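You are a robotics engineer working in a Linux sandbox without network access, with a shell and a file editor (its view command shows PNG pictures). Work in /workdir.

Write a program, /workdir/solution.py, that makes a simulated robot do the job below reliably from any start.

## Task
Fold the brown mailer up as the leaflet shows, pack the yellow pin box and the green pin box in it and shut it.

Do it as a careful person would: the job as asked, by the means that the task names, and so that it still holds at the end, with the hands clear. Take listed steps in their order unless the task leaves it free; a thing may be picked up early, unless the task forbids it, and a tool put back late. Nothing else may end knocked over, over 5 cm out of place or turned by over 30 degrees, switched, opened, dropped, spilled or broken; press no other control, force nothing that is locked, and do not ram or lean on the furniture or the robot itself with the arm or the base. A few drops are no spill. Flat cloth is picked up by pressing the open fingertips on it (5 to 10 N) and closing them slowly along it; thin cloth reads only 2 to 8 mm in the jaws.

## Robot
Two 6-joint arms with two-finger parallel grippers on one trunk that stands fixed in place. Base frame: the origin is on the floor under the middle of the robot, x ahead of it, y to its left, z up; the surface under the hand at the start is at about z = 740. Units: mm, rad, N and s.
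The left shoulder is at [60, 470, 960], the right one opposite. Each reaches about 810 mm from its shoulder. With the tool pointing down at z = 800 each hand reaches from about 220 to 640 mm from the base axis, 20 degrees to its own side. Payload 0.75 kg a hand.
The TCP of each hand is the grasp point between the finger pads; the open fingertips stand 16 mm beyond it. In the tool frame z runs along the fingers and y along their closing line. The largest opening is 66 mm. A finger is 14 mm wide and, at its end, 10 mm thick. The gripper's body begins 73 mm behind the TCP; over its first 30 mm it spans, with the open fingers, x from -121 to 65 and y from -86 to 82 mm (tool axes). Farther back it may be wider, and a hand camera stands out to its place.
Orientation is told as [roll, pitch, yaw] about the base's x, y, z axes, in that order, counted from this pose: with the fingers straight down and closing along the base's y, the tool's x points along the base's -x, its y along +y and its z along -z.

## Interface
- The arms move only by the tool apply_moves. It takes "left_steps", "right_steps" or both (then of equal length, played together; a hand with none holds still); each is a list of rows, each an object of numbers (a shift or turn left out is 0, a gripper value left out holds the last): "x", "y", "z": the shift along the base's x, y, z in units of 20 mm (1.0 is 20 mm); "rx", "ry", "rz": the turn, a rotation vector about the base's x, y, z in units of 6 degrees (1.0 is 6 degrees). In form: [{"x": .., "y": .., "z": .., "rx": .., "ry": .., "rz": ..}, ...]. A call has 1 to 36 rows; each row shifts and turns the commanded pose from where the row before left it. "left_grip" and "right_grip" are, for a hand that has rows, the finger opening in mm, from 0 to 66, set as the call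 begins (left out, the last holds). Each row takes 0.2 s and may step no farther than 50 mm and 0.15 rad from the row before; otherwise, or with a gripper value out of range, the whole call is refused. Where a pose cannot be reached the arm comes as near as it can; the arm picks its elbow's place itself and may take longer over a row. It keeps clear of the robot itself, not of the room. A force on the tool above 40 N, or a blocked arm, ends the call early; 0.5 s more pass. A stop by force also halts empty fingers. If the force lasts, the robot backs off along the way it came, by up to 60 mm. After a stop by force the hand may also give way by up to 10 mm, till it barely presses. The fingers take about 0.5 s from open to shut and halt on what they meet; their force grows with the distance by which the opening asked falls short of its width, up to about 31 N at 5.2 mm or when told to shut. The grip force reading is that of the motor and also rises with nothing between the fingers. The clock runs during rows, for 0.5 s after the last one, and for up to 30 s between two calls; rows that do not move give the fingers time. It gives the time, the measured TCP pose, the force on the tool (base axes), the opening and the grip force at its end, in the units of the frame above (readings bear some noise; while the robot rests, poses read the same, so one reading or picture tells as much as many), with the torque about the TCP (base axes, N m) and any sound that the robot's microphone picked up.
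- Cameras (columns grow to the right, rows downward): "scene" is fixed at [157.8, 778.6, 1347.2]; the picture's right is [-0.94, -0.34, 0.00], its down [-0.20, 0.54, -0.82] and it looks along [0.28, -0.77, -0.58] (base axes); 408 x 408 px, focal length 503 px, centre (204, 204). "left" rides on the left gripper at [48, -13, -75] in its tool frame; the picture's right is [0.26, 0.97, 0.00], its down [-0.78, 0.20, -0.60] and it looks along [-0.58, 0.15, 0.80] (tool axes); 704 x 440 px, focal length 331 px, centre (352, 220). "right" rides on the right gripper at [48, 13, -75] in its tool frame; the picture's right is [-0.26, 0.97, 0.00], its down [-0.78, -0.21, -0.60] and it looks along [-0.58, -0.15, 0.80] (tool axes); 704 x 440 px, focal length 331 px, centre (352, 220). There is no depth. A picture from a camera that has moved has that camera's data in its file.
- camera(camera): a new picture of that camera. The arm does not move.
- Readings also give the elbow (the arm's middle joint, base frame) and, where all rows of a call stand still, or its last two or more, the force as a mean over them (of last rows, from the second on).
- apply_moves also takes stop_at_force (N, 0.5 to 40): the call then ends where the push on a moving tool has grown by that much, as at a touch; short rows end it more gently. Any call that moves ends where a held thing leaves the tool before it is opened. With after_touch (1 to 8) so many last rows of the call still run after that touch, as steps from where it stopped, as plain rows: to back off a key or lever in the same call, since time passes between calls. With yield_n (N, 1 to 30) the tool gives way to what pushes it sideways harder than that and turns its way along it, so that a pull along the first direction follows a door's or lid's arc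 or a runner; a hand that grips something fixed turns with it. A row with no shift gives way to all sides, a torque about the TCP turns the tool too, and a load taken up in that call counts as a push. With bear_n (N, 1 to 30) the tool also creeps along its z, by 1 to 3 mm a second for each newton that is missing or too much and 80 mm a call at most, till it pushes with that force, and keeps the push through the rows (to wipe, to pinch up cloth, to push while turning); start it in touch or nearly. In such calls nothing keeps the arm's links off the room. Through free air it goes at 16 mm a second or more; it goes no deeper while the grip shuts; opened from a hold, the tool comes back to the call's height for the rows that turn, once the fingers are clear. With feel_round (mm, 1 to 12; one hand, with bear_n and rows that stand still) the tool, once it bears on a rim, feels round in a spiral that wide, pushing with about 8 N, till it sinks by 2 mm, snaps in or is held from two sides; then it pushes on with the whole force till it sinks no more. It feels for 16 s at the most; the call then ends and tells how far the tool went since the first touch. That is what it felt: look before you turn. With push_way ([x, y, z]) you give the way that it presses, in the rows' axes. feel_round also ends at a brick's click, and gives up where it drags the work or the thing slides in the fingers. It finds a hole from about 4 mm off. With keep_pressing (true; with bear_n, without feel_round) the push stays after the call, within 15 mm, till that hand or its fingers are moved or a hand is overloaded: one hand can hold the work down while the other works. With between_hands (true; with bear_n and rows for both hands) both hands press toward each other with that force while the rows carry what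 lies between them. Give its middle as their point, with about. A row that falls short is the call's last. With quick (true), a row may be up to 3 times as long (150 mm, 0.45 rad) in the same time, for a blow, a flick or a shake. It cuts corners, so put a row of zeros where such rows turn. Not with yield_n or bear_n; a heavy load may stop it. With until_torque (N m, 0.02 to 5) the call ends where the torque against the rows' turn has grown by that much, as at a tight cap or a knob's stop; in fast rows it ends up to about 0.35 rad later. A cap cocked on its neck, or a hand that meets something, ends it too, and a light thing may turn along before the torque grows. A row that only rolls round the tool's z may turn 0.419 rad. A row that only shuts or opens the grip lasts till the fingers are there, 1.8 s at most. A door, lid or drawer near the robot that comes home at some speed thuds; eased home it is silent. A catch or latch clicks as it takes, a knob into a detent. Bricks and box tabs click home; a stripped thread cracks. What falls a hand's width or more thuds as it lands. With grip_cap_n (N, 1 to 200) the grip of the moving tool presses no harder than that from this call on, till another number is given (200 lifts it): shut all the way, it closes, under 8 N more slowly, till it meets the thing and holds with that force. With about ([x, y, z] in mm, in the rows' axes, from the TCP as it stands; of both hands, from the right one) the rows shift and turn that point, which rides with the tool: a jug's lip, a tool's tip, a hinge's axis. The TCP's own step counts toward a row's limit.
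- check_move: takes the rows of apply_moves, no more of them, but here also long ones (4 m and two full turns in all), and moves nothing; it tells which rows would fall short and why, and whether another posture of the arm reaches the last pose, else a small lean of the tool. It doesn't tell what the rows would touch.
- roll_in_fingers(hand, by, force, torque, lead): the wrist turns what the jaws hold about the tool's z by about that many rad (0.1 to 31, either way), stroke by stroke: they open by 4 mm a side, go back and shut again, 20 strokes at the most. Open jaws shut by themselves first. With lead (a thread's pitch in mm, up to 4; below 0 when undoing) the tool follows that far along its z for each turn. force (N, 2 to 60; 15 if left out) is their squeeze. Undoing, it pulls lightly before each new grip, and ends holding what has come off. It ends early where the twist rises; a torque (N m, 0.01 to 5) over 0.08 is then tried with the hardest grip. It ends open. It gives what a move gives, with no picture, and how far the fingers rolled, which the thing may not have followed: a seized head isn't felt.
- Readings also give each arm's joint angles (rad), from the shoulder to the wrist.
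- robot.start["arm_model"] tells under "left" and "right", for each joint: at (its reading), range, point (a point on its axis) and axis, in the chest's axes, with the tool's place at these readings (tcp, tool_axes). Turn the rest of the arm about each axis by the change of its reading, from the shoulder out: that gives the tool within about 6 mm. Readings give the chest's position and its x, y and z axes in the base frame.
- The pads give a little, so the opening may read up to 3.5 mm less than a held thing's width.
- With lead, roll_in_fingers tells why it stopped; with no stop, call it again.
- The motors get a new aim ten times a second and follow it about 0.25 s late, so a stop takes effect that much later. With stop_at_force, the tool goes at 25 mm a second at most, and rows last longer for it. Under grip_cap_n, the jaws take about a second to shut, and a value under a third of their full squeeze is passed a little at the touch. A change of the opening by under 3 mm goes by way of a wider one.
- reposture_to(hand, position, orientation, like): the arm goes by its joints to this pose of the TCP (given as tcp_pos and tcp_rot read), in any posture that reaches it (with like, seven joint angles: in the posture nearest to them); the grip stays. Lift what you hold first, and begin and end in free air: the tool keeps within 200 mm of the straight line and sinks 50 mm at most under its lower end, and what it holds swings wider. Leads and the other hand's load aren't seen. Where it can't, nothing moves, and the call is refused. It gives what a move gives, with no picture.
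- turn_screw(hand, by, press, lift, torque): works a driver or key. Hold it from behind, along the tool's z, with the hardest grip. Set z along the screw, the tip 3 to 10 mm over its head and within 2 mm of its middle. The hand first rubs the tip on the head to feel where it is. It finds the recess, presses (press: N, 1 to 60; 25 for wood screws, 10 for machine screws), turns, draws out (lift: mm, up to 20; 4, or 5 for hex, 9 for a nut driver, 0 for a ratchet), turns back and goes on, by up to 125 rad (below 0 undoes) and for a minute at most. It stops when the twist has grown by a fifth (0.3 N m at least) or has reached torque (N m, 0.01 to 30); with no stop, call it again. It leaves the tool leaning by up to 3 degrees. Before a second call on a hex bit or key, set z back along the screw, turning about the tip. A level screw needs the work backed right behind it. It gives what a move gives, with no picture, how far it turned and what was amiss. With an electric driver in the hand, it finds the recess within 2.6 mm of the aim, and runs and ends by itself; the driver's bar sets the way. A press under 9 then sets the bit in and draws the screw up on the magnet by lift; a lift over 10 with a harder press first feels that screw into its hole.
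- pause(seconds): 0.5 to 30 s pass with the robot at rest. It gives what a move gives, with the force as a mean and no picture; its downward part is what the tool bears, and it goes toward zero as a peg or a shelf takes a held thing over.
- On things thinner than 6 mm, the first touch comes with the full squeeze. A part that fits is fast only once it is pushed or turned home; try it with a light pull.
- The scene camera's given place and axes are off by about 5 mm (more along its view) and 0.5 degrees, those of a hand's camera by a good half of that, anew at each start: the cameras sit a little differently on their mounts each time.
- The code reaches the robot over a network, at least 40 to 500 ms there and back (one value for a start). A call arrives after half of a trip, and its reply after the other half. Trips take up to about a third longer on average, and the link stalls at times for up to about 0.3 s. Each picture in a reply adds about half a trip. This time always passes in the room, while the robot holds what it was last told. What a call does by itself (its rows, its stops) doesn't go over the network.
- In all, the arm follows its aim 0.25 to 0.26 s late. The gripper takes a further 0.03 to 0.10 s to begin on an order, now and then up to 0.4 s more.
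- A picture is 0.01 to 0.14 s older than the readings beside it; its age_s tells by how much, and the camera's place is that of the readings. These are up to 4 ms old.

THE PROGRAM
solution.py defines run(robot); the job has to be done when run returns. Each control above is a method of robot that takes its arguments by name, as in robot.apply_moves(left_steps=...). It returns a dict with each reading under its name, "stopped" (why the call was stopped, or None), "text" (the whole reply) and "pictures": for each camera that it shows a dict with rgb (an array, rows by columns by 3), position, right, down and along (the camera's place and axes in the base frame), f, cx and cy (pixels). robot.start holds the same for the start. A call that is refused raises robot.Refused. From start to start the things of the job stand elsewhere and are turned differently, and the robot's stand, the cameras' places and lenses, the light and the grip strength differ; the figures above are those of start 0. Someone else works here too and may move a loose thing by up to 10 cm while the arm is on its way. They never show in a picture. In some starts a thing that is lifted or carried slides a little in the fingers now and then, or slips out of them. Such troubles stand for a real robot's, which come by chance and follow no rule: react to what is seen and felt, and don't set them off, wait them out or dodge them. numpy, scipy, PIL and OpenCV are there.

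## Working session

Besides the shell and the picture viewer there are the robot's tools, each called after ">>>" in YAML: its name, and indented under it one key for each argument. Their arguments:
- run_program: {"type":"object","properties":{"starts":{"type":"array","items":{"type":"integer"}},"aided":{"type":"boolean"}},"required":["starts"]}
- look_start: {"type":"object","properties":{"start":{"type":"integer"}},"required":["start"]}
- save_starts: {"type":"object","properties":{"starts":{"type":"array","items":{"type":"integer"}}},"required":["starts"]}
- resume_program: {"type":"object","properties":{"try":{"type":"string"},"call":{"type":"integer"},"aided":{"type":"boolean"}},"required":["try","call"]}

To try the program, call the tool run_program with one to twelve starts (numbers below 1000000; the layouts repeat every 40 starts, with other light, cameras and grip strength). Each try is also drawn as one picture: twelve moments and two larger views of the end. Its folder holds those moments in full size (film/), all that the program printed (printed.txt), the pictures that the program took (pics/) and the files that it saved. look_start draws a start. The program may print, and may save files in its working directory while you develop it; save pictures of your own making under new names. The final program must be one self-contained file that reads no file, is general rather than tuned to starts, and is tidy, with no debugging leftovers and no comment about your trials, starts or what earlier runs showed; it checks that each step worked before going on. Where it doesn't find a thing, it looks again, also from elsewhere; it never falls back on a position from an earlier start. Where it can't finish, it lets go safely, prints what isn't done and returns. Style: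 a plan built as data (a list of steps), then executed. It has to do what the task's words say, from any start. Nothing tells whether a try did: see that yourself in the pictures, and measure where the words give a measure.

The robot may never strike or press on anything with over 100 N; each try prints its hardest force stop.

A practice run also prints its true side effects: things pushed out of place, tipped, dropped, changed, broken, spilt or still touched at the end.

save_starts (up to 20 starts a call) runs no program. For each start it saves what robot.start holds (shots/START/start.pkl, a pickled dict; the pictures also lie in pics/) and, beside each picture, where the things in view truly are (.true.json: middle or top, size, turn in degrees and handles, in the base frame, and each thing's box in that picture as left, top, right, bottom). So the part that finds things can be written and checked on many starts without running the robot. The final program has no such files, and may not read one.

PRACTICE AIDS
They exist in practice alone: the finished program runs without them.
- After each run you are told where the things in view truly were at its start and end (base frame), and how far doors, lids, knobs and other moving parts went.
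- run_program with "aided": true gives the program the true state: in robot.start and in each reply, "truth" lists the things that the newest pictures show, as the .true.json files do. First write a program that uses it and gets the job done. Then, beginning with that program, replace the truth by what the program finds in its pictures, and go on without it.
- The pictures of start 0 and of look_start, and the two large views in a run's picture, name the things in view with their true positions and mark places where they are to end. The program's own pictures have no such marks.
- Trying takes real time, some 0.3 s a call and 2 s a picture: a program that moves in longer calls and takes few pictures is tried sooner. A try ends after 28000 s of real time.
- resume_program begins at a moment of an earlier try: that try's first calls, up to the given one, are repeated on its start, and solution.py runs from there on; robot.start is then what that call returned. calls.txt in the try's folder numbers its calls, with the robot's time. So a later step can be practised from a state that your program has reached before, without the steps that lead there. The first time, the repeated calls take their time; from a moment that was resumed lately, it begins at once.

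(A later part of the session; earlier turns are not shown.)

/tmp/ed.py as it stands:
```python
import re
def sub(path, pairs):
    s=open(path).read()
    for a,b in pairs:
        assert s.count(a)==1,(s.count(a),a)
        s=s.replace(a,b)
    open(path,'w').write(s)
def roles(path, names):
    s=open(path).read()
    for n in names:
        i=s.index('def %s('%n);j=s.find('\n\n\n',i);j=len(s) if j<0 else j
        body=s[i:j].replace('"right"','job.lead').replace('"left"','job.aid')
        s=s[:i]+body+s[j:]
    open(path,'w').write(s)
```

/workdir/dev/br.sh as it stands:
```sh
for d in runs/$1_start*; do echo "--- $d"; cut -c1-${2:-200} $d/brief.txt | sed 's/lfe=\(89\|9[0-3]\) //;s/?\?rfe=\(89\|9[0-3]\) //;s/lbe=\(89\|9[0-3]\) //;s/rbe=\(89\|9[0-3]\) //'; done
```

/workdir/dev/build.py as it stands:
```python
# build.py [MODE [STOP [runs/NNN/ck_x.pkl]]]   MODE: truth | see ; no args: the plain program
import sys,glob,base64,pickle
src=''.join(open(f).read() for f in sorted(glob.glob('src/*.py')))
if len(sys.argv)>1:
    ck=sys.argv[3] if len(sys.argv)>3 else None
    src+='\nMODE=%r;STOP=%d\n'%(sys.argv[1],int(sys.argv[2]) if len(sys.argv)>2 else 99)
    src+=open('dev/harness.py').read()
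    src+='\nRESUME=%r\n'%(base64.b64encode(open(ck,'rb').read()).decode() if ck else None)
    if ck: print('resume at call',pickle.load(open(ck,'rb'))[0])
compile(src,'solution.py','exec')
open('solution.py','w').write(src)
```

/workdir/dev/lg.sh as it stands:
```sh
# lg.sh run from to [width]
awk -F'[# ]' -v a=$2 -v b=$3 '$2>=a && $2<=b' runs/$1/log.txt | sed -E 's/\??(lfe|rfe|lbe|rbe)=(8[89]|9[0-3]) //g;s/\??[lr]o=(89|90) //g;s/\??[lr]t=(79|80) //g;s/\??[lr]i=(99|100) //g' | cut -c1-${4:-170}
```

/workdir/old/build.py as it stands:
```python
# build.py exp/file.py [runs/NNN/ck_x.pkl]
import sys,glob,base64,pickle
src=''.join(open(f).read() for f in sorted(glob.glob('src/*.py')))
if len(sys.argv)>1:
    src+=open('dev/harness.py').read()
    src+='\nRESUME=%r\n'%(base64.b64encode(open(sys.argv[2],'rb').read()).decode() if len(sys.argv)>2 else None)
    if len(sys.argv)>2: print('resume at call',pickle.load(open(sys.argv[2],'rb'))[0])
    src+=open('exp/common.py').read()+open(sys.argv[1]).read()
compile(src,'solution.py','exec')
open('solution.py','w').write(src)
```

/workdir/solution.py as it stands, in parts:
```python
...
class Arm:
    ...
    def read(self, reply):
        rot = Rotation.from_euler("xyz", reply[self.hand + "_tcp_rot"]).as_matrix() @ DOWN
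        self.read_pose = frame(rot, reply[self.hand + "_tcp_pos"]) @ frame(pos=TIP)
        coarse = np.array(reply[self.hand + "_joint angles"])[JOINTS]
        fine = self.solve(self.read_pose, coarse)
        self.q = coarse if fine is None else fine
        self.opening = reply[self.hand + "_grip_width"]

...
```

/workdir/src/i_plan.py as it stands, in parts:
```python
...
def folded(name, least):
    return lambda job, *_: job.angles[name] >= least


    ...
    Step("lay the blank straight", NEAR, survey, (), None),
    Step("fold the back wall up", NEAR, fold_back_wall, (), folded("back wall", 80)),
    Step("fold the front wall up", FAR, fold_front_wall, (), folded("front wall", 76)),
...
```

```bash
cd /workdir && for s in 14 94 174; do grep "crease_back" runs/075_start$s/log.txt | cut -c1-150; echo; done; grep "crease_back" runs/071_start70/log.txt | cut -c1-150
```

```text
#98 crease_back:1281 R(101,-161,27) e(-1,-1,-1) F(-13,-8,7) w0 | B=56 ?lw=-7 M=(340,100,741)/0/0
#99 crease_back:1282 R(100,-77,30) e(2,-1,-1) F(-16,-15,7) w0 | B=57 lfe=2 lo=2 ?lw=-7 M=(340,100,744)/0/2
#100 crease_back:1288 R(60,-78,38) e(-3,-2,-6) F(18,10,-11) w0 | B=83 lfe=2 lo=2 ?lw=-7 M=(335,99,745)/-3/2
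#101 crease_back:1288 R(38,-79,36) e(2,-10,-15) F(19,6,-9) w0 | B=107 lfe=2 lo=2 lw=-7 M=(331,97,744)/-5/2
#102 crease_back:1288 R(25,-79,28) e(6,-10,-10) F(15,4,-3) w0 | B=124 lw=-7 M=(329,96,741)/-6/0
#103 crease_back:1288 R(22,-77,21) e(13,-9,2) F(11,-3,12) w0 | B=136 lbe=-3 rbe=-3 lw=-10 M=(329,96,741)/-6/0
#104 crease_back:1290 R(20,-76,20) e(12,-8,1) F(-5,-20,18) w0 | B=140 lbe=-9 rbe=-9 lw=-15 M=(329,96,741)/-6/0
#105 crease_back:1290 R(19,-76,19) e(10,-8,-1) F(13,-3,22) w0 | B=144 lbe=-19 rbe=-19 lw=-10 M=(328,96,741)/-6/0
#107 crease_back:1292 R(89,-164,44) e(-1,0,2) F(15,10,-10) w0 | B=88 lbe=-15 rbe=-14 lw=-8 M=(327,97,742)/-7/0

#99 crease_back:1281 R(101,-160,32) e(1,0,2) F(-12,-8,6) w0 | B=59 ?lw=-7 M=(343,99,741)/-4/0
#100 crease_back:1282 R(97,-80,33) e(2,-5,-1) F(-14,-14,6) w0 | B=60 ?lw=-7 M=(344,100,743)/-4/1
#101 crease_back:1288 R(62,-79,35) e(-1,-4,-9) F(18,10,-11) w0 | B=86 ?lw=-7 M=(342,99,743)/-5/1
#102 crease_back:1288 R(35,-77,35) e(-1,-8,-15) F(16,8,-9) w0 | B=104 ?lw=-7 M=(333,96,742)/-10/0
#103 crease_back:1288 R(24,-75,30) e(5,-7,-7) F(14,7,-4) w0 | B=124 lw=-7 M=(332,96,741)/-10/0
#104 crease_back:1288 R(21,-73,23) e(13,-5,4) F(5,-6,13) w0 | B=135 lw=-13 M=(332,96,741)/-10/0
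#105 crease_back:1290 R(19,-73,21) e(11,-5,2) F(5,-7,17) w0 | B=139 lbe=-8 rbe=-8 lw=-19 M=(332,96,741)/-11/0
#106 crease_back:1290 R(18,-73,20) e(10,-5,1) F(-1,-15,24) w0 | B=142 lbe=-16 rbe=-16 lw=-24 M=(332,96,741)/-11/0
#108 crease_back:1292 R(90,-165,42) e(0,-1,0) F(12,9,-10) w0 | B=86 lbe=-11 rbe=-11 lw=-7 M=(330,97,741)/-11/0

#98 crease_back:1281 R(99,-162,30) e(0,-2,-1) F(-13,-9,7) w0 | B=62 ?lw=-5 M=(349,108,741)/-2/0
#99 crease_back:1282 R(96,-80,32) e(2,-5,-2) F(-16,-16,8) w0 | B=62 ?lw=-5 M=(349,108,743)/-2/1
#100 crease_back:1288 R(61,-78,36) e(-2,-2,-9) F(20,11,-12) w0 | B=90 ?lw=-5 M=(347,107,744)/-3/1
#101 crease_back:1288 R(33,-75,36) e(-2,-6,-14) F(18,8,-10) w0 | B=106 ?lw=-5 M=(338,104,742)/-9/0
#102 crease_back:1288 R(21,-74,30) e(2,-5,-8) F(15,9,-4) w0 | B=128 lw=-5 M=(338,104,741)/-9/0
#103 crease_back:1288 R(19,-73,26) e(11,-4,7) F(6,-1,13) w0 | B=135 lw=-14 M=(337,104,741)/-9/0
#104 crease_back:1290 R(17,-72,24) e(9,-4,5) F(1,-9,17) w0 | B=139 lbe=-8 rbe=-8 lw=-20 M=(337,104,741)/-9/0
#105 crease_back:1290 R(15,-72,22) e(7,-4,3) F(15,4,22) w0 | B=143 lbe=-18 rbe=-18 lw=-26 M=(337,104,741)/-9/0
#107 crease_back:1292 R(89,-165,43) e(-1,0,1) F(14,10,-10) w0 | B=132 lbe=-21 rbe=-19 lw=13 M=(337,104,741)/-9/0

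#85 crease_back:1277 R(94,-158,33) e(-3,0,-0) F(-15,-5,7) w0 | B=65 rw=-6 M=(324,-17,742)/0/0
#86 crease_back:1279 R(92,-74,36) e(1,0,0) F(-15,-9,7) w0 | B=66 rw=-2 M=(324,-17,743)/0/1
#87 crease_back:1285 R(60,-74,40) e(-3,0,-4) F(18,9,-10) w0 | B=92 M=(323,-18,743)/-1/1
#88 crease_back:1285 R(35,-73,41) e(0,-5,-9) F(18,5,-10) w0 | B=118 M=(319,-20,743)/-3/1
#89 crease_back:1285 R(23,-73,33) e(4,-4,-4) F(17,5,-5) w0 | B=134 lw=-2 M=(318,-20,741)/-4/0
#90 crease_back:1285 R(21,-71,29) e(13,-3,9) F(8,-4,19) w0 | B=139 L=-2 lbe=-8 rbe=-8 lw=-10 M=(318,-20,741)/-4/0
#91 crease_back:1287 R(19,-71,26) e(11,-3,7) F(11,-1,19) w0 | B=144 L=-4 lbe=-20 rbe=-20 lw=-16 M=(318,-21,741)/-4/0
#92 crease_back:1287 R(18,-71,24) e(9,-3,5) F(9,-1,24) w0 | B=148 lbe=-30 rbe=-30 lw=-11 M=(318,-21,741)/-4/0
#94 crease_back:1289 R(91,-161,44) e(1,2,3) F(14,7,-11) w0 | B=138 lbe=-21 rbe=-17 M=(317,-21,742)/-4/0
```

```bash
cd /workdir && python - <<'E'
import sys; sys.path.insert(0,'/tmp')
from ed import sub
sub('src/i_plan.py',[('folded("back wall", 80)','folded("back wall", 83)')])
E
python dev/build.py see && tail -3 solution.py
```

```text
        print("DONE")

RESUME=None
```

>>> run_program:
  starts: [134,94,174,54]
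  aided: true

```text
start 134: the program ran to its end; ended at 844 s after 454 calls; force stops 0; side effects: none; picture: runs/076_start134/film.png
truly, at the start (base frame, mm): brown mailer middle [411.0, 76.0, 741.0], turned -39.0 degrees; yellow pin box middle [302.0, 333.0, 748.0], turned -161.0 degrees; brown mailer inside top [413.0, 79.0, 743.0], turned -39.0 degrees; green pin box middle [596.0, -169.0, 748.0], turned -3.0 degrees; brown mailer left back ear middle [373.0, 207.0, 741.0], turned to 0.0 degrees (shut 90.0, open 0.0); brown mailer left outer wall middle [317.0, 152.0, 741.0], turned to -0.0 degrees (shut 90.0, open 0.0); brown mailer left wall top middle [293.0, 172.0, 741.0], turned to -0.0 degrees (shut 90.0, open 0.0); brown mailer left lid wing middle [431.0, 262.0, 741.0], turned to 0.0 degrees (shut 90.0, open 0.0); brown mailer left inner wall middle [270.0, 191.0, 741.0], turned to -0.0 degrees (shut 90.0, open 0.0); brown mailer back wall middle [461.0, 137.0, 741.0], turned to -0.0 degrees (shut 90.0, open 0.0); brown mailer lid middle [510.0, 197.0, 741.0], turned to -0.0 degrees (shut 90.0, open 0.0); brown mailer left front ear middle [275.0, 87.0, 741.0], turned to -0.0 degrees (shut 90.0, open 0.0); brown mailer tuck flap middle [556.0, 254.0, 741.0], turned to -0.0 degrees (shut 90.0, open 0.0); brown mailer front wall middle [361.0, 15.0, 741.0], turned to 0.0 degrees (shut 90.0, open 0.0); brown mailer right back ear middle [547.0, 65.0, 741.0], turned to 0.0 degrees (shut 90.0, open 0.0); brown mailer right lid wing middle [589.0, 133.0, 741.0], turned to 0.0 degrees (shut 90.0, open 0.0)
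truly, at the end (base frame, mm): brown mailer middle [374.0, 68.0, 741.0], turned -100.0 degrees; brown mailer left wall top middle [389.0, 157.0, 797.0], turned to 81.3 degrees (shut 90.0, open 0.0); brown mailer right wall top middle [359.0, -21.0, 797.0], turned to 84.3 degrees (shut 90.0, open 0.0); brown mailer left outer wall middle [390.0, 160.0, 769.0], turned to 89.6 degrees (shut 90.0, open 0.0); brown mailer right outer wall middle [358.0, -24.0, 769.0], turned to 89.5 degrees (shut 90.0, open 0.0); brown mailer left inner wall middle [389.0, 153.0, 771.0], turned to 97.9 degrees (shut 90.0, open 0.0); brown mailer right inner wall middle [360.0, -17.0, 770.0], turned to 94.9 degrees (shut 90.0, open 0.0); brown mailer lid middle [374.0, 68.0, 794.0], turned to 91.3 degrees (shut 90.0, open 0.0); brown mailer front wall middle [323.0, 77.0, 769.0], turned to 89.0 degrees (shut 90.0, open 0.0); brown mailer back wall middle [424.0, 60.0, 769.0], turned to 91.4 degrees (shut 90.0, open 0.0); leaflet middle [712.0, 361.0, 873.0], turned -47.0 degrees
truly, parts that move: brown mailer left back ear turns from 90 (shut) to 0 (open) degrees: 0 at the start, -15.4 to 172 on the way, 89.4 at the end; brown mailer left outer wall turns from 90 (shut) to 0 (open) degrees: -0 at the start, -0.1 to 90.5 on the way, 89.6 at the end; brown mailer left wall top turns from 90 (shut) to 0 (open) degrees: -0 at the start, -0 to 99.1 on the way, 81.3 at the end; brown mailer left lid wing turns from 90 (shut) to 0 (open) degrees: 0 at the start, -36.1 to 172 on the way, 99.9 at the end; brown mailer left inner wall turns from 90 (shut) to 0 (open) degrees: -0 at the start, -0 to 113.7 on the way, 97.9 at the end; brown mailer back wall turns from 90 (shut) to 0 (open) degrees: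 -0 at the start, -0 to 141.9 on the way, 91.4 at the end; brown mailer lid turns from 90 (shut) to 0 (open) degrees: -0 at the start, -10.5 to 91.3 on the way, 91.3 at the end; brown mailer left front ear turns from 90 (shut) to 0 (open) degrees: -0 at the start, -34.7 to 172 on the way, 89.4 at the end
DONE

start 94: the program ran to its end; ended at 804 s after 418 calls; force stops 0; side effects: none; picture: runs/076_start94/film.png
truly, at the start (base frame, mm): brown mailer middle [411.0, 76.0, 741.0], turned -39.0 degrees; yellow pin box middle [302.0, 333.0, 748.0], turned -161.0 degrees; brown mailer inside top [413.0, 79.0, 743.0], turned -39.0 degrees; green pin box middle [596.0, -169.0, 748.0], turned -3.0 degrees; brown mailer left lid wing middle [431.0, 262.0, 741.0], turned to 0.0 degrees (shut 90.0, open 0.0); brown mailer tuck flap middle [556.0, 254.0, 741.0], turned to -0.0 degrees (shut 90.0, open 0.0); brown mailer lid middle [509.0, 197.0, 741.0], turned to -0.0 degrees (shut 90.0, open 0.0); brown mailer left back ear middle [373.0, 207.0, 741.0], turned to 0.0 degrees (shut 90.0, open 0.0); leaflet middle [707.0, 349.0, 873.0], turned -44.0 degrees; brown mailer back wall middle [461.0, 137.0, 741.0], turned to -0.0 degrees (shut 90.0, open 0.0); brown mailer left outer wall middle [317.0, 152.0, 741.0], turned to -0.0 degrees (shut 90.0, open 0.0); brown mailer left wall top middle [293.0, 172.0, 741.0], turned to -0.0 degrees (shut 90.0, open 0.0); brown mailer left inner wall middle [270.0, 191.0, 741.0], turned to -0.0 degrees (shut 90.0, open 0.0); brown mailer right lid wing middle [589.0, 133.0, 741.0], turned to 0.0 degrees (shut 90.0, open 0.0); brown mailer right back ear middle [547.0, 65.0, 741.0], turned to 0.0 degrees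 (shut 90.0, open 0.0); brown mailer left front ear middle [275.0, 87.0, 741.0], turned to -0.0 degrees (shut 90.0, open 0.0)
truly, at the end (base frame, mm): brown mailer middle [373.0, 72.0, 741.0], turned -99.0 degrees; brown mailer left wall top middle [387.0, 161.0, 797.0], turned to 79.8 degrees (shut 90.0, open 0.0); brown mailer right wall top middle [359.0, -17.0, 797.0], turned to 79.4 degrees (shut 90.0, open 0.0); brown mailer left outer wall middle [388.0, 165.0, 769.0], turned to 89.6 degrees (shut 90.0, open 0.0); brown mailer right outer wall middle [358.0, -20.0, 769.0], turned to 89.6 degrees (shut 90.0, open 0.0); brown mailer left inner wall middle [387.0, 158.0, 771.0], turned to 99.3 degrees (shut 90.0, open 0.0); brown mailer right inner wall middle [360.0, -13.0, 771.0], turned to 99.7 degrees (shut 90.0, open 0.0); brown mailer lid middle [373.0, 72.0, 794.0], turned to 91.3 degrees (shut 90.0, open 0.0); brown mailer front wall middle [322.0, 80.0, 769.0], turned to 89.0 degrees (shut 90.0, open 0.0); brown mailer back wall middle [423.0, 64.0, 769.0], turned to 91.4 degrees (shut 90.0, open 0.0); leaflet middle [708.0, 349.0, 873.0], turned -44.0 degrees
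truly, parts that move: brown mailer left lid wing turns from 90 (shut) to 0 (open) degrees: 0 at the start, -37.5 to 172 on the way, 99.8 at the end; brown mailer tuck flap turns from 90 (shut) to 0 (open) degrees: -0 at the start, -0 to 116.9 on the way, 88.3 at the end; brown mailer lid turns from 90 (shut) to 0 (open) degrees: -0 at the start, -6.8 to 91.3 on the way, 91.3 at the end; brown mailer left back ear turns from 90 (shut) to 0 (open) degrees: 0 at the start, -32.6 to 172 on the way, 89.5 at the end; brown mailer back wall turns from 90 (shut) to 0 (open) degrees: -0 at the start, -0 to 148 on the way, 91.4 at the end; brown mailer left outer wall turns from 90 (shut) to 0 (open) degrees: -0 at the start, -0.1 to 90.5 on the way, 89.6 at the end; brown mailer left wall top turns from 90 (shut) to 0 (open) degrees: -0 at the start, -0 to 98.7 on the way, 79.8 at the end; brown mailer left inner wall turns from 90 (shut) to 0 (open) degrees: -0 at the start, -0 to 112.5 on the way, 99.3 at the end
DONE

start 174: the program ran to its end; ended at 735 s after 415 calls; force stops 0; side effects: none; picture: runs/076_start174/film.png
truly, at the start (base frame, mm): brown mailer middle [411.0, 76.0, 741.0], turned -39.0 degrees; yellow pin box middle [302.0, 333.0, 748.0], turned -161.0 degrees; brown mailer inside top [413.0, 79.0, 743.0], turned -39.0 degrees; green pin box middle [596.0, -169.0, 748.0], turned -3.0 degrees; brown mailer left back ear middle [373.0, 207.0, 741.0], turned to 0.0 degrees (shut 90.0, open 0.0); brown mailer left outer wall middle [317.0, 152.0, 741.0], turned to -0.0 degrees (shut 90.0, open 0.0); brown mailer left wall top middle [293.0, 172.0, 741.0], turned to -0.0 degrees (shut 90.0, open 0.0); brown mailer left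 lid wing middle [431.0, 262.0, 741.0], turned to 0.0 degrees (shut 90.0, open 0.0); brown mailer left inner wall middle [270.0, 191.0, 741.0], turned to -0.0 degrees (shut 90.0, open 0.0); brown mailer back wall middle [461.0, 137.0, 741.0], turned to -0.0 degrees (shut 90.0, open 0.0); brown mailer lid middle [510.0, 197.0, 741.0], turned to -0.0 degrees (shut 90.0, open 0.0); brown mailer left front ear middle [275.0, 87.0, 741.0], turned to -0.0 degrees (shut 90.0, open 0.0); brown mailer front wall middle [361.0, 15.0, 741.0], turned to 0.0 degrees (shut 90.0, open 0.0); brown mailer tuck flap middle [556.0, 254.0, 741.0], turned to -0.0 degrees (shut 90.0, open 0.0); brown mailer right back ear middle [547.0, 65.0, 741.0], turned to 0.0 degrees (shut 90.0, open 0.0); brown mailer right lid wing middle [589.0, 133.0, 741.0], turned to 0.0 degrees (shut 90.0, open 0.0)
truly, at the end (base frame, mm): brown mailer middle [371.0, 68.0, 741.0], turned -99.0 degrees; brown mailer right wall top middle [357.0, -21.0, 797.0], turned to 79.8 degrees (shut 90.0, open 0.0); brown mailer left wall top middle [385.0, 157.0, 797.0], turned to 79.9 degrees (shut 90.0, open 0.0); brown mailer right outer wall middle [357.0, -24.0, 769.0], turned to 89.6 degrees (shut 90.0, open 0.0); brown mailer left outer wall middle [386.0, 161.0, 769.0], turned to 89.6 degrees (shut 90.0, open 0.0); brown mailer right inner wall middle [358.0, -17.0, 771.0], turned to 99.4 degrees (shut 90.0, open 0.0); brown mailer left inner wall middle [385.0, 154.0, 771.0], turned to 99.3 degrees (shut 90.0, open 0.0); brown mailer lid middle [372.0, 68.0, 794.0], turned to 91.3 degrees (shut 90.0, open 0.0); brown mailer front wall middle [320.0, 77.0, 769.0], turned to 89.0 degrees (shut 90.0, open 0.0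); brown mailer back wall middle [421.0, 60.0, 769.0], turned to 91.4 degrees (shut 90.0, open 0.0); leaflet middle [710.0, 351.0, 873.0], turned -45.0 degrees
truly, parts that move: brown mailer left back ear turns from 90 (shut) to 0 (open) degrees: 0 at the start, -41.6 to 172 on the way, 89.5 at the end; brown mailer left outer wall turns from 90 (shut) to 0 (open) degrees: -0 at the start, -0.1 to 90.5 on the way, 89.6 at the end; brown mailer left wall top turns from 90 (shut) to 0 (open) degrees: -0 at the start, -0 to 98.6 on the way, 79.9 at the end; brown mailer left lid wing turns from 90 (shut) to 0 (open) degrees: 0 at the start, -38.4 to 172 on the way, 99.8 at the end; brown mailer left inner wall turns from 90 (shut) to 0 (open) degrees: -0 at the start, -0 to 113.8 on the way, 99.3 at the end; brown mailer back wall turns from 90 (shut) to 0 (open) degrees: -0 at the start, -0 to 150.1 on the way, 91.4 at the end; brown mailer lid turns from 90 (shut) to 0 (open) degrees: -0 at the start, -9.9 to 91.3 on the way, 91.3 at the end; brown mailer left front ear turns from 90 (shut) to 0 (open) degrees: -0 at the start, -27.8 to 172 on the way, 89.4 at the end
DONE

start 54: the program ran to its end; ended at 760 s after 414 calls; force stops 0; side effects: none; picture: runs/076_start54/film.png
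truly, at the start (base frame, mm): brown mailer middle [411.0, 76.0, 741.0], turned -39.0 degrees; yellow pin box middle [302.0, 333.0, 748.0], turned -161.0 degrees; brown mailer inside top [413.0, 79.0, 743.0], turned -39.0 degrees; green pin box middle [596.0, -169.0, 748.0], turned -3.0 degrees; brown mailer left back ear middle [373.0, 207.0, 741.0], turned to 0.0 degrees (shut 90.0, open 0.0); brown mailer left outer wall middle [317.0, 152.0, 741.0], turned to -0.0 degrees (shut 90.0, open 0.0); brown mailer left wall top middle [293.0, 172.0, 741.0], turned to -0.0 degrees (shut 90.0, open 0.0); brown mailer left lid wing middle [431.0, 262.0, 741.0], turned to 0.0 degrees (shut 90.0, open 0.0); brown mailer left inner wall middle [270.0, 191.0, 741.0], turned to -0.0 degrees (shut 90.0, open 0.0); brown mailer back wall middle [461.0, 137.0, 741.0], turned to -0.0 degrees (shut 90.0, open 0.0); brown mailer lid middle [510.0, 197.0, 741.0], turned to -0.0 degrees (shut 90.0, open 0.0); brown mailer left front ear middle [275.0, 87.0, 741.0], turned to -0.0 degrees (shut 90.0, open 0.0); brown mailer front wall middle [361.0, 15.0, 741.0], turned to 0.0 degrees (shut 90.0, open 0.0); brown mailer tuck flap middle [556.0, 254.0, 741.0], turned to -0.0 degrees (shut 90.0, open 0.0); brown mailer right back ear middle [547.0, 65.0, 741.0], turned to 0.0 degrees (shut 90.0, open 0.0); brown mailer right lid wing middle [589.0, 133.0, 741.0], turned to 0.0 degrees (shut 90.0, open 0.0)
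truly, at the end (base frame, mm): brown mailer middle [376.0, 68.0, 741.0], turned -100.0 degrees; brown mailer right wall top middle [360.0, -21.0, 797.0], turned to 78.8 degrees (shut 90.0, open 0.0); brown mailer left wall top middle [391.0, 157.0, 797.0], turned to 79.6 degrees (shut 90.0, open 0.0); brown mailer right outer wall middle [360.0, -24.0, 769.0], turned to 89.6 degrees (shut 90.0, open 0.0); brown mailer left outer wall middle [392.0, 160.0, 769.0], turned to 89.6 degrees (shut 90.0, open 0.0); brown mailer right inner wall middle [361.0, -17.0, 771.0], turned to 100.3 degrees (shut 90.0, open 0.0); brown mailer left inner wall middle [390.0, 153.0, 771.0], turned to 99.5 degrees (shut 90.0, open 0.0); brown mailer lid middle [376.0, 68.0, 794.0], turned to 91.3 degrees (shut 90.0, open 0.0); brown mailer front wall middle [324.0, 77.0, 769.0], turned to 89.0 degrees (shut 90.0, open 0.0); brown mailer back wall middle [426.0, 59.0, 769.0], turned to 91.4 degrees (shut 90.0, open 0.0); leaflet middle [712.0, 359.0, 873.0], turned -47.0 degrees
truly, parts that move: brown mailer left back ear turns from 90 (shut) to 0 (open) degrees: 0 at the start, -27.9 to 172 on the way, 89.5 at the end; brown mailer left outer wall turns from 90 (shut) to 0 (open) degrees: -0 at the start, -0.1 to 90.5 on the way, 89.6 at the end; brown mailer left wall top turns from 90 (shut) to 0 (open) degrees: -0 at the start, -0 to 99.1 on the way, 79.6 at the end; brown mailer left lid wing turns from 90 (shut) to 0 (open) degrees: 0 at the start, -36.3 to 172 on the way, 99.7 at the end; brown mailer left inner wall turns from 90 (shut) to 0 (open) degrees: -0 at the start, -0 to 112.7 on the way, 99.5 at the end; brown mailer back wall turns from 90 (shut) to 0 (open) degrees: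 -0 at the start, -0 to 146.9 on the way, 91.4 at the end; brown mailer lid turns from 90 (shut) to 0 (open) degrees: -0 at the start, -12.7 to 91.3 on the way, 91.3 at the end; brown mailer left front ear turns from 90 (shut) to 0 (open) degrees: -0 at the start, -33.6 to 172 on the way, 89.4 at the end
DONE
```

```bash
cd /workdir && bash dev/br.sh 076 220; grep -n "HEARD\|press_side_home\|side wall in" runs/076_start134/log.txt | sed -E 's/\??(lfe|rfe|lbe|rbe)=(8[89]|9[0-3]) //g' | cut -c1-200
```

```text
--- runs/076_start134
edge 44 239
edge 44 236
#91 fit err (1.9,-6.9) -0.2 q0.81 F:4/-2
#115 fit err (5.4,-8.1) -1.9 q0.85 F:4/0
#317 TROUBLE the yellow pin box has slipped out ['pack:1711', 'carry:1653'] F=90 B=87 lo=90 lt=81 li=98 ro=90 rt=85 ?ri=94 lw=4 M=(375,70,741)/-7/0
12 the yellow pin box #347 t644 x2 ?F=90 ?B=87 lo=90 lt=81 li=98 ro=90 rt=85 ri=94 lw=4 M=(375,70,741)/-7/0
#349 TROUBLE the green pin box is out of reach ['pack:1700', 'pick:1635'] F=90 B=87 ??lo=90 lt=81 ?li=98 ro=90 rt=85 ri=94 lw=4 M=(375,70,741)/-7/0
13  the green pin box #374 t694 x2 ?F=90 ?B=87 lo=90 lt=81 li=98 ro=90 rt=85 ri=94 lw=4 M=(375,69,741)/-7/0
18 tuck the lid in #443 t825 x1 F=89 B=91 L=89 T=91 ???lo=90 lt=81 li=98 ro=90 rt=84 ri=95 lw=100 rw=100 M=(374,68,741)/-10/0
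19 press the lid home #454 t842 x1 F=89 B=91 L=91 T=88 ???lo=90 lt=81 li=98 ro=90 rt=84 ri=95 lw=100 rw=100 M=(374,68,741)/-10/0
--- runs/076_start174
edge 44 235
edge 44 236
#91 fit err (0.7,-5.7) 0.0 q0.81 F:4/-2
18 tuck the lid in #405 t719 x2 ?F=89 ?B=91 ?L=87 ?T=93 lo=90 lt=80 li=99 ro=90 rt=80 ri=99 lw=100 rw=99 M=(371,68,741)/-9/0
19 press the lid home #415 t734 x1 ?F=89 ?B=91 ?L=91 ?T=88 lo=90 lt=80 li=99 ro=90 rt=80 ri=99 lw=100 rw=99 M=(371,68,741)/-9/0
--- runs/076_start54
edge 44 235
edge 44 235
#91 fit err (1.2,-6.0) 0.3 q0.83 F:3/-2
18 tuck the lid in #404 t743 x1 ?F=89 ?B=91 ?L=88 ?T=91 lo=90 lt=80 li=100 ro=90 rt=79 ri=100 lw=100 rw=100 M=(376,68,741)/-10/0
19 press the lid home #414 t758 x1 ?F=89 ?B=91 ?L=91 ?T=88 lo=90 lt=80 li=100 ro=90 rt=79 ri=100 lw=100 rw=100 M=(376,68,741)/-10/0
--- runs/076_start94
edge 44 235
edge 44 236
18 tuck the lid in #407 t784 x1 ?F=89 ?B=91 ?L=86 ?T=94 lo=90 lt=80 li=99 ro=90 rt=79 ri=100 lw=100 rw=100 M=(373,72,741)/-9/0
19 press the lid home #418 t801 x1 ?F=89 ?B=91 ?L=91 ?T=88 lo=90 lt=80 li=99 ro=90 rt=79 ri=100 lw=100 rw=100 M=(373,72,741)/-9/0
230:#243 press_side_home:1443 R(-20,-82,20) e(2,0,6) F(-12,-24,8) w37 | F=91 B=83 rfe=96 ro=91 rt=86 ri=63 M=(408,46,742)/-4/0
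231:#244 press_side_home:1444 R(-18,-91,17) e(4,-3,1) F(12,15,-4) w10 | F=91 B=83 ro=90 rt=69 ri=111 M=(411,48,742)/-3/0
232:#245 press_side_home:1445 R(-18,-91,17) e(4,-3,1) F(14,16,-5) w10 | F=91 B=83 ro=90 rt=68 ri=112 M=(411,48,742)/-3/0
233:#246 press_side_home:1446 R(-20,-91,16) e(2,-1,0) F(14,20,-6) w9 | F=91 B=83 ro=90 rt=65 ri=115 M=(410,47,742)/-4/0
234:#247 press_side_home:1447 R(-20,-91,16) e(2,-2,-0) F(13,17,-5) w9 | F=91 B=83 ro=90 rt=65 ri=115 M=(410,47,742)/-4/0
235:#248 press_side_home:1451 R(-20,-91,16) e(2,-2,0) F(-4,-12,8) w9 | F=91 B=83 ro=90 rt=65 ri=115 M=(410,47,742)/-4/0
236:#249 press_side_home:1451 R(-20,-91,15) e(2,-1,1) F(-7,-18,10) w9 | F=91 B=83 ro=90 rt=73 ri=107 M=(410,47,741)/-4/0
237:#250 press_side_home:1451 R(-22,-92,11) e(0,-2,-2) F(4,2,9) w9 | F=91 B=83 ro=90 rt=76 ri=104 M=(410,47,741)/-4/0
238:#251 press_side_home:1451 R(-22,-91,8) e(0,-2,-4) F(5,1,10) w10 | F=91 B=83 ro=90 rt=77 ri=103 M=(410,47,741)/-4/0
239:#252 press_side_home:1451 R(-22,-91,6) e(0,-2,-4) F(7,8,7) w9 | F=91 B=83 ro=90 rt=77 ri=103 M=(410,47,741)/-4/0
240:#253 press_side_home:1451 R(-22,-91,6) e(0,-2,-2) F(-2,-8,8) w9 | F=91 B=83 ro=90 rt=77 ri=103 M=(410,47,741)/-4/0
241:#254 press_side_home:1452 R(-25,-89,4) e(-3,0,-4) F(0,-2,5) w26 | F=91 B=83 ro=90 rt=76 ri=103 M=(410,47,742)/-4/0
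242:#255 press_side_home:1454 R(-22,-86,72) e(0,4,0) F(-1,-2,-8) w26 | F=90 B=83 ro=90 rt=76 ri=103 M=(410,47,742)/-4/0
243:#256 press_side_home:1455 R(-23,-91,60) e(-1,-1,-2) F(5,8,6) w0 | F=90 B=83 ro=90 rt=76 ri=103 M=(410,47,741)/-4/0
244:#257 press_side_home:1455 R(-22,-88,65) e(0,2,3) F(-4,-5,-3) w0 | F=90 B=83 ro=90 rt=76 ri=103 M=(410,46,741)/-4/0
245:#258 press_side_home:1455 R(-23,-89,62) e(-1,1,0) F(13,22,-3) w0 | F=90 B=83 ro=90 rt=76 ri=103 M=(411,46,742)/-4/0
246:#259 press_side_home:1455 R(-22,-89,63) e(0,1,1) F(8,13,-5) w0 | F=90 B=83 ro=90 rt=76 ri=103 M=(411,46,741)/-4/0
247:#260 HEARD click
248:#260 press_side_home:1458 R(-23,-90,58) e(-1,0,2) F(4,7,16) w0 | F=90 B=83 ro=90 rt=85 ri=94 M=(410,46,741)/-4/0
249:#261 press_side_home:1459 R(-24,-150,110) e(-2,0,0) F(12,13,-2) w0 | F=90 B=83 ro=90 rt=85 ri=94 M=(411,46,742)/-4/0
254:10 right side wall in #266 t502 x1 ?F=90 ?B=83 ro=90 rt=85 ri=94 M=(411,46,741)/-4/0
271:#283 press_side_home:1443 L(-19,83,18) e(3,1,4) F(-11,15,8) w36 | F=90 B=87 lo=90 lt=99 li=50 ro=90 rt=85 ri=94 ?lw=4 M=(410,49,741)/-4/0
272:#284 press_side_home:1444 L(-16,93,18) e(6,5,2) F(11,-1,-0) w10 | F=90 ?B=87 lo=90 lt=69 li=111 ro=90 rt=85 ri=94 lw=4 M=(412,47,742)/-4/0
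273:#285 press_side_home:1445 L(-16,93,19) e(6,5,3) F(9,-1,1) w10 | F=90 ?B=87 lo=90 lt=69 li=111 ro=90 rt=85 ri=94 lw=4 M=(412,47,742)/-4/0
274:#286 press_side_home:1446 L(-17,93,19) e(5,3,3) F(15,-7,0) w9 | F=90 ?B=87 lo=90 lt=66 li=114 ro=90 rt=85 ri=94 lw=4 M=(412,47,742)/-4/0
275:#287 press_side_home:1447 L(-17,93,19) e(5,3,3) F(7,-2,-1) w9 | F=90 ?B=87 lo=90 lt=67 li=113 ro=90 rt=85 ri=94 lw=4 M=(412,48,742)/-4/0
276:#288 press_side_home:1451 L(-19,93,19) e(3,4,-0) F(9,0,0) w9 | F=90 ?B=87 lo=90 lt=68 li=112 ro=90 rt=85 ri=94 lw=4 M=(411,48,742)/-4/0
277:#289 press_side_home:1451 L(-19,94,17) e(3,4,0) F(-6,12,10) w10 | F=90 ?B=87 lo=90 lt=77 li=103 ro=90 rt=85 ri=94 lw=4 M=(411,48,741)/-4/0
278:#290 HEARD click
279:#290 press_side_home:1451 L(-20,93,14) e(2,4,-2) F(3,4,11) w10 | F=90 ?B=87 lo=90 lt=81 li=99 ro=90 rt=85 ri=94 lw=4 M=(411,48,741)/-4/0
280:#291 press_side_home:1452 L(-25,88,10) e(-3,-2,-5) F(-1,-1,4) w25 | F=90 B=87 lo=90 lt=80 li=99 ro=90 rt=85 ri=94 ?lw=4 M=(411,48,742)/-4/0
281:#292 press_side_home:1459 L(-23,148,108) e(-1,-2,-2) F(14,-8,-5) w25 | F=90 B=87 lo=90 lt=81 li=98 ro=90 rt=85 ri=94 lw=4 M=(411,49,742)/-4/0
286:11  left side wall in #297 t557 x1 ?F=90 ?B=87 lo=90 lt=81 li=98 ro=90 rt=85 ri=94 lw=4 M=(411,49,741)/-4/0
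```

View /workdir/runs/076_start134/film.png

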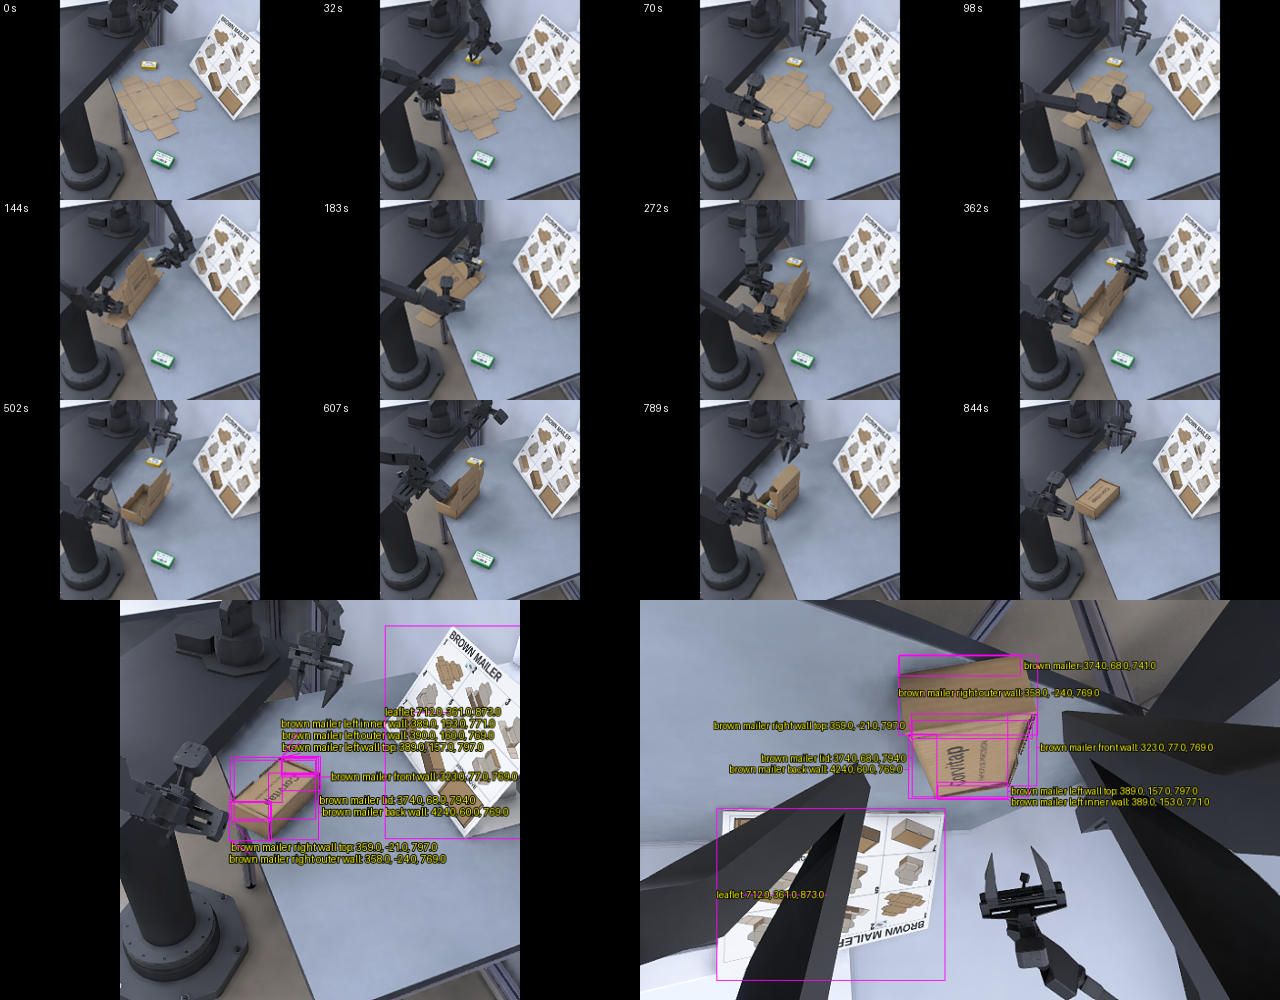

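```bash
cd /workdir && python dev/build.py && mkdir -p old/src_077 && cp src/*.py old/src_077/ && awk 'length>120{print FILENAME": "FNR}' solution.py; python -m pyflakes solution.py 2>&1 | head; python - <<'E'
import ast,re
s=open('solution.py').read();t=ast.parse(s)
names=[]
for n in ast.walk(t):
    if isinstance(n,(ast.FunctionDef,ast.ClassDef)): names.append(n.name)
for n in t.body:
    if isinstance(n,ast.Assign):
        for x in n.targets:
            names+= [y.id for y in ast.walk(x) if isinstance(y,ast.Name)]
print([n for n in names if len(re.findall(r'\b%s\b'%n,s))<2])
print(re.findall(r'.*(?:open\(|truth|print\(|pickle|start \d|trial|debug).*',s))
E
wc -l solution.py; md5sum solution.py; head -30 solution.py
```

```text
python3.13: No module named pyflakes
['run']
['            print("Stopped: %s. Not done: %s." % (trouble, "; ".join(rest.title for rest in PLAN[k:])))', '    print("The mailer is folded, packed and shut.")']
1897 solution.py
e45509e7460974c2eed0264ffb666c49  solution.py
"""Folds a flat mailer blank into a box, packs two pin boxes in it and shuts it.

PLAN, at the end of this file, lists the steps. A jointed model of the mailer is fitted to the hand cameras' pictures
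after each of them, and a step is taken up again until it is seen to be done. Lengths are in mm and forces in N;
angles are in degrees, except for the arms' joints and in rotation vectors.
"""

import re
from collections import namedtuple
from contextlib import suppress
from functools import lru_cache, partial
from itertools import chain, product

import cv2
import numpy as np
from scipy import ndimage
from scipy.spatial.transform import Rotation

HANDS = ("left", "right")
CAMERAS = ("scene", *HANDS)
SIDE = {"left": 1, "right": -1}
OTHER = {"left": "right", "right": "left"}
DOWN = np.diag([-1.0, 1.0, -1.0])   # tool axes with the fingers straight down
TIP = np.array([0.0, 0.0, 15.0])    # middle between the fingertips' ends, in the tool frame
JOINTS = [0, 1, 3, 4, 5, 6]         # the readings list a seventh joint that never moves
UP = np.array([0.0, 0.0, 1.0])


class Trouble(Exception):
    """A step cannot be carried out, or did not work."""
```

>>> run_program:
  starts: [200,203,207,211,214,219,224,228,232,238]

```text
start 200: the program ran to its end; ended at 725 s after 416 calls; force stops 0; side effects: none; picture: runs/077_start200/film.png
truly, at the start (base frame, mm): brown mailer middle [300.0, 71.0, 741.0], turned -81.0 degrees; yellow pin box middle [385.0, 315.0, 748.0], turned -108.0 degrees; brown mailer inside top [304.0, 71.0, 743.0], turned -81.0 degrees; green pin box middle [259.0, -239.0, 748.0], turned -54.0 degrees; brown mailer right outer wall middle [318.0, -49.0, 741.0], turned to -0.0 degrees (shut 90.0, open 0.0); brown mailer right wall top middle [322.0, -79.0, 741.0], turned to -0.0 degrees (shut 90.0, open 0.0); brown mailer right back ear middle [393.0, -29.0, 741.0], turned to 0.0 degrees (shut 90.0, open 0.0);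 brown mailer right inner wall middle [327.0, -109.0, 741.0], turned to -0.0 degrees (shut 90.0, open 0.0); brown mailer right front ear middle [240.0, -52.0, 741.0], turned to -0.0 degrees (shut 90.0, open 0.0); brown mailer right lid wing middle [470.0, -7.0, 741.0], turned to 0.0 degrees (shut 90.0, open 0.0); brown mailer left lid wing middle [440.0, 195.0, 741.0], turned to 0.0 degrees (shut 90.0, open 0.0); brown mailer back wall middle [378.0, 83.0, 741.0], turned to -0.0 degrees (shut 90.0, open 0.0); brown mailer left back ear middle [360.0, 193.0, 741.0], turned to 0.0 degrees (shut 90.0, open 0.0); brown mailer front wall middle [222.0, 59.0, 741.0], turned to 0.0 degrees (shut 90.0, open 0.0); brown mailer left inner wall middle [273.0, 251.0, 741.0], turned to -0.0 degrees (shut 90.0, open 0.0); brown mailer lid middle [454.0, 94.0, 741.0], turned to -0.0 degrees (shut 90.0, open 0.0)
truly, at the end (base frame, mm): brown mailer middle [357.0, -24.0, 741.0], turned -89.0 degrees; brown mailer right wall top middle [358.0, -114.0, 797.0], turned to 79.9 degrees (shut 90.0, open 0.0); brown mailer left wall top middle [355.0, 66.0, 797.0], turned to 80.5 degrees (shut 90.0, open 0.0); brown mailer right outer wall middle [358.0, -117.0, 769.0], turned to 89.6 degrees (shut 90.0, open 0.0); brown mailer left outer wall middle [355.0, 70.0, 769.0], turned to 89.6 degrees (shut 90.0, open 0.0); brown mailer right inner wall middle [358.0, -110.0, 771.0], turned to 99.2 degrees (shut 90.0, open 0.0); brown mailer left inner wall middle [355.0, 63.0, 771.0], turned to 98.7 degrees (shut 90.0, open 0.0); brown mailer lid middle [357.0, -24.0, 794.0], turned to 91.2 degrees (shut 90.0, open 0.0); brown mailer front wall middle [305.0, -25.0, 769.0], turned to 89.0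 degrees (shut 90.0, open 0.0); brown mailer back wall middle [407.0, -23.0, 769.0], turned to 91.4 degrees (shut 90.0, open 0.0); leaflet middle [706.0, 120.0, 873.0], turned -88.0 degrees
truly, parts that move: brown mailer right outer wall turns from 90 (shut) to 0 (open) degrees: -0 at the start, -0.1 to 90.5 on the way, 89.6 at the end; brown mailer right wall top turns from 90 (shut) to 0 (open) degrees: -0 at the start, -0 to 99.3 on the way, 79.9 at the end; brown mailer right back ear turns from 90 (shut) to 0 (open) degrees: 0 at the start, -36.4 to 172 on the way, 89.5 at the end; brown mailer right inner wall turns from 90 (shut) to 0 (open) degrees: -0 at the start, -0 to 112.3 on the way, 99.2 at the end; brown mailer right front ear turns from 90 (shut) to 0 (open) degrees: -0 at the start, -35.8 to 172 on the way, 89.4 at the end; brown mailer right lid wing turns from 90 (shut) to 0 (open) degrees: 0 at the start, -32 to 172 on the way, 99.4 at the end; brown mailer left lid wing turns from 90 (shut) to 0 (open) degrees: 0 at the start, -32.3 to 172 on the way, 99.6 at the end; brown mailer back wall turns from 90 (shut) to 0 (open) degrees: -0 at the start, -0 to 149.9 on the way, 91.4 at the end
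The mailer is folded, packed and shut.

start 203: the program ran to its end; ended at 239 s after 129 calls; force stops 1, the hardest at 40 N; side effects: none; picture: runs/077_start203/film.png
truly, at the start (base frame, mm): brown mailer middle [325.0, 134.0, 741.0], turned -120.0 degrees; yellow pin box middle [266.0, 378.0, 748.0], turned 89.0 degrees; brown mailer inside top [329.0, 132.0, 743.0], turned -120.0 degrees; green pin box middle [414.0, -302.0, 748.0], turned -163.0 degrees; brown mailer left front ear middle [313.0, 270.0, 741.0], turned to -0.0 degrees (shut 90.0, open 0.0); brown mailer left wall top middle [400.0, 266.0, 741.0], turned to -0.0 degrees (shut 90.0, open 0.0); brown mailer left inner wall middle [415.0, 292.0, 741.0], turned to -0.0 degrees (shut 90.0, open 0.0); brown mailer left outer wall middle [385.0, 240.0, 741.0], turned to -0.0 degrees (shut 90.0, open 0.0); brown mailer right back ear middle [337.0, -2.0, 741.0], turned to 0.0 degrees (shut 90.0, open 0.0); brown mailer right lid wing middle [411.0, -32.0, 741.0], turned to 0.0 degrees (shut 90.0, open 0.0); brown mailer left back ear middle [448.0, 194.0, 741.0], turned to 0.0 degrees (shut 90.0, open 0.0); brown mailer right inner wall middle [235.0, -24.0, 741.0], turned to -0.0 degrees (shut 90.0, open 0.0); brown mailer right wall top middle [250.0, 2.0, 741.0], turned to -0.0 degrees (shut 90.0, open 0.0); brown mailer front wall middle [257.0, 173.0, 741.0], turned to 0.0 degrees (shut 90.0, open 0.0); brown mailer right outer wall middle [265.0, 29.0, 741.0], turned to -0.0 degrees (shut 90.0, open 0.0); brown mailer lid middle [461.0, 57.0, 741.0], turned to -0.0 degrees (shut 90.0, open 0.0)
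truly, at the end (base frame, mm): brown mailer middle [454.0, -2.0, 741.0], turned -78.0 degrees; yellow pin box middle [266.0, 378.0, 748.0], turned 89.0 degrees; brown mailer inside top [458.0, -1.0, 743.0], turned -78.0 degrees; green pin box middle [306.0, -280.0, 748.0], turned 179.0 degrees; brown mailer left lid wing middle [504.0, 113.0, 845.0], turned to -10.5 degrees (shut 90.0, open 0.0); brown mailer left inner wall middle [415.0, 176.0, 742.0], turned to -0.0 degrees (shut 90.0, open 0.0); brown mailer left wall top middle [421.0, 147.0, 742.0], turned to 0.6 degrees (shut 90.0, open 0.0); brown mailer left back ear middle [490.0, 120.0, 766.0], turned to -14.3 degrees (shut 90.0, open 0.0); brown mailer left outer wall middle [428.0, 116.0, 742.0], turned to 0.2 degrees (shut 90.0, open 0.0); brown mailer left front ear middle [372.0, 95.0, 767.0], turned to -10.7 degrees (shut 90.0, open 0.0); brown mailer right front ear middle [420.0, -124.0, 767.0], turned to -10.8 degrees (shut 90.0, open 0.0); brown mailer lid middle [522.0, 13.0, 845.0], turned to 0.3 degrees (shut 90.0, open 0.0); brown mailer right inner wall middle [493.0, -179.0, 742.0], turned to 0.1 degrees (shut 90.0, open 0.0); brown mailer right wall top middle [487.0, -150.0, 742.0], turned to -0.1 degrees (shut 90.0, open 0.0); brown mailer tuck flap middle [534.0, 16.0, 918.0], turned to 0.1 degrees (shut 90.0, open 0.0); brown mailer right outer wall middle [480.0, -120.0, 742.0], turned to 0.2 degrees (shut 90.0, open 0.0)
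truly, parts that move: brown mailer left front ear turns from 90 (shut) to 0 (open) degrees: -0 at the start, -28.4 to 1.5 on the way, -10.7 at the end; brown mailer left wall top turns from 90 (shut) to 0 (open) degrees: -0 at the start, -0 to 0.7 on the way, 0.6 at the end; brown mailer left inner wall turns from 90 (shut) to 0 (open) degrees: -0 at the start, -0 to -0 on the way, -0 at the end; brown mailer left outer wall turns from 90 (shut) to 0 (open) degrees: -0 at the start, -0.1 to 1.8 on the way, 0.2 at the end; brown mailer right back ear turns from 90 (shut) to 0 (open) degrees: 0 at the start, -29.1 to 0.1 on the way, -13.7 at the end; brown mailer right lid wing turns from 90 (shut) to 0 (open) degrees: 0 at the start, -33.3 to 43.4 on the way, 0.2 at the end; brown mailer left back ear turns from 90 (shut) to 0 (open) degrees: 0 at the start, -29.1 to 1.4 on the way, -14.3 at the end; brown mailer right inner wall turns from 90 (shut) to 0 (open) degrees: -0 at the start, -0 to 0.2 on the way, 0.1 at the end
Stopped: the right hand cannot reach a place that it needs. Not done: fold the front wall up; fold the left back ear in; fold the right back ear in; fold the left front ear in; fold the right front ear in; roll the right side wall in; roll the left side wall in; pack the yellow pin box; pack the green pin box; bend the tuck flap; bend the left wing; bend the right wing; set the front wall upright; tuck the lid in; press the lid home.

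start 207: the program ran to its end; ended at 881 s after 492 calls; force stops 0; side effects: none; picture: runs/077_start207/film.png
truly, at the start (base frame, mm): brown mailer middle [337.0, 56.0, 741.0], turned -102.0 degrees; yellow pin box middle [333.0, 425.0, 748.0], turned 28.0 degrees; brown mailer inside top [341.0, 55.0, 743.0], turned -102.0 degrees; green pin box middle [318.0, -219.0, 748.0], turned -9.0 degrees; brown mailer right outer wall middle [312.0, -62.0, 741.0], turned to -0.0 degrees (shut 90.0, open 0.0); brown mailer right back ear middle [389.0, -70.0, 741.0], turned to 0.0 degrees (shut 90.0, open 0.0); brown mailer right wall top middle [305.0, -92.0, 741.0], turned to -0.0 degrees (shut 90.0, open 0.0); brown mailer right inner wall middle [299.0, -122.0, 741.0], turned to -0.0 degrees (shut 90.0, open 0.0); brown mailer right front ear middle [238.0, -37.0, 741.0], turned to -0.0 degrees (shut 90.0, open 0.0); brown mailer right lid wing middle [469.0, -77.0, 741.0], turned to 0.0 degrees (shut 90.0, open 0.0); brown mailer back wall middle [415.0, 39.0, 741.0], turned to -0.0 degrees (shut 90.0, open 0.0); brown mailer front wall middle [260.0, 73.0, 741.0], turned to 0.0 degrees (shut 90.0, open 0.0); brown mailer lid middle [490.0, 23.0, 741.0], turned to -0.0 degrees (shut 90.0, open 0.0); brown mailer left wall top middle [369.0, 204.0, 741.0], turned to -0.0 degrees (shut 90.0, open 0.0); brown mailer left inner wall middle [375.0, 234.0, 741.0], turned to -0.0 degrees (shut 90.0, open 0.0); brown mailer left outer wall middle [363.0, 174.0, 741.0], turned to -0.0 degrees (shut 90.0, open 0.0)
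truly, at the end (base frame, mm): brown mailer middle [343.0, -23.0, 741.0], turned -94.0 degrees; yellow pin box middle [351.0, 15.0, 751.0], turned -5.0 degrees; brown mailer inside top [347.0, -23.0, 743.0], turned -94.0 degrees; green pin box middle [349.0, -54.0, 751.0], turned 176.0 degrees; brown mailer right lid wing middle [385.0, -128.0, 847.0], turned to -4.6 degrees (shut 90.0, open 0.0); brown mailer right wall top middle [337.0, -113.0, 797.0], turned to 79.7 degrees (shut 90.0, open 0.0); brown mailer left wall top middle [349.0, 67.0, 797.0], turned to 79.7 degrees (shut 90.0, open 0.0); brown mailer right outer wall middle [336.0, -116.0, 769.0], turned to 89.6 degrees (shut 90.0, open 0.0); brown mailer right inner wall middle [337.0, -109.0, 771.0], turned to 99.5 degrees (shut 90.0, open 0.0); brown mailer left lid wing middle [417.0, 56.0, 848.0], turned to -83.4 degrees (shut 90.0, open 0.0); brown mailer right back ear middle [365.0, -115.0, 767.0], turned to 89.5 degrees (shut 90.0, open 0.0); brown mailer right front ear middle [308.0, -111.0, 767.0], turned to 89.5 degrees (shut 90.0, open 0.0); brown mailer left outer wall middle [350.0, 70.0, 769.0], turned to 89.6 degrees (shut 90.0, open 0.0); brown mailer left front ear middle [321.0, 69.0, 767.0], turned to 89.5 degrees (shut 90.0, open 0.0); brown mailer left inner wall middle [349.0, 63.0, 771.0], turned to 99.4 degrees (shut 90.0, open 0.0); brown mailer left back ear middle [378.0, 65.0, 767.0], turned to 89.5 degrees (shut 90.0, open 0.0)
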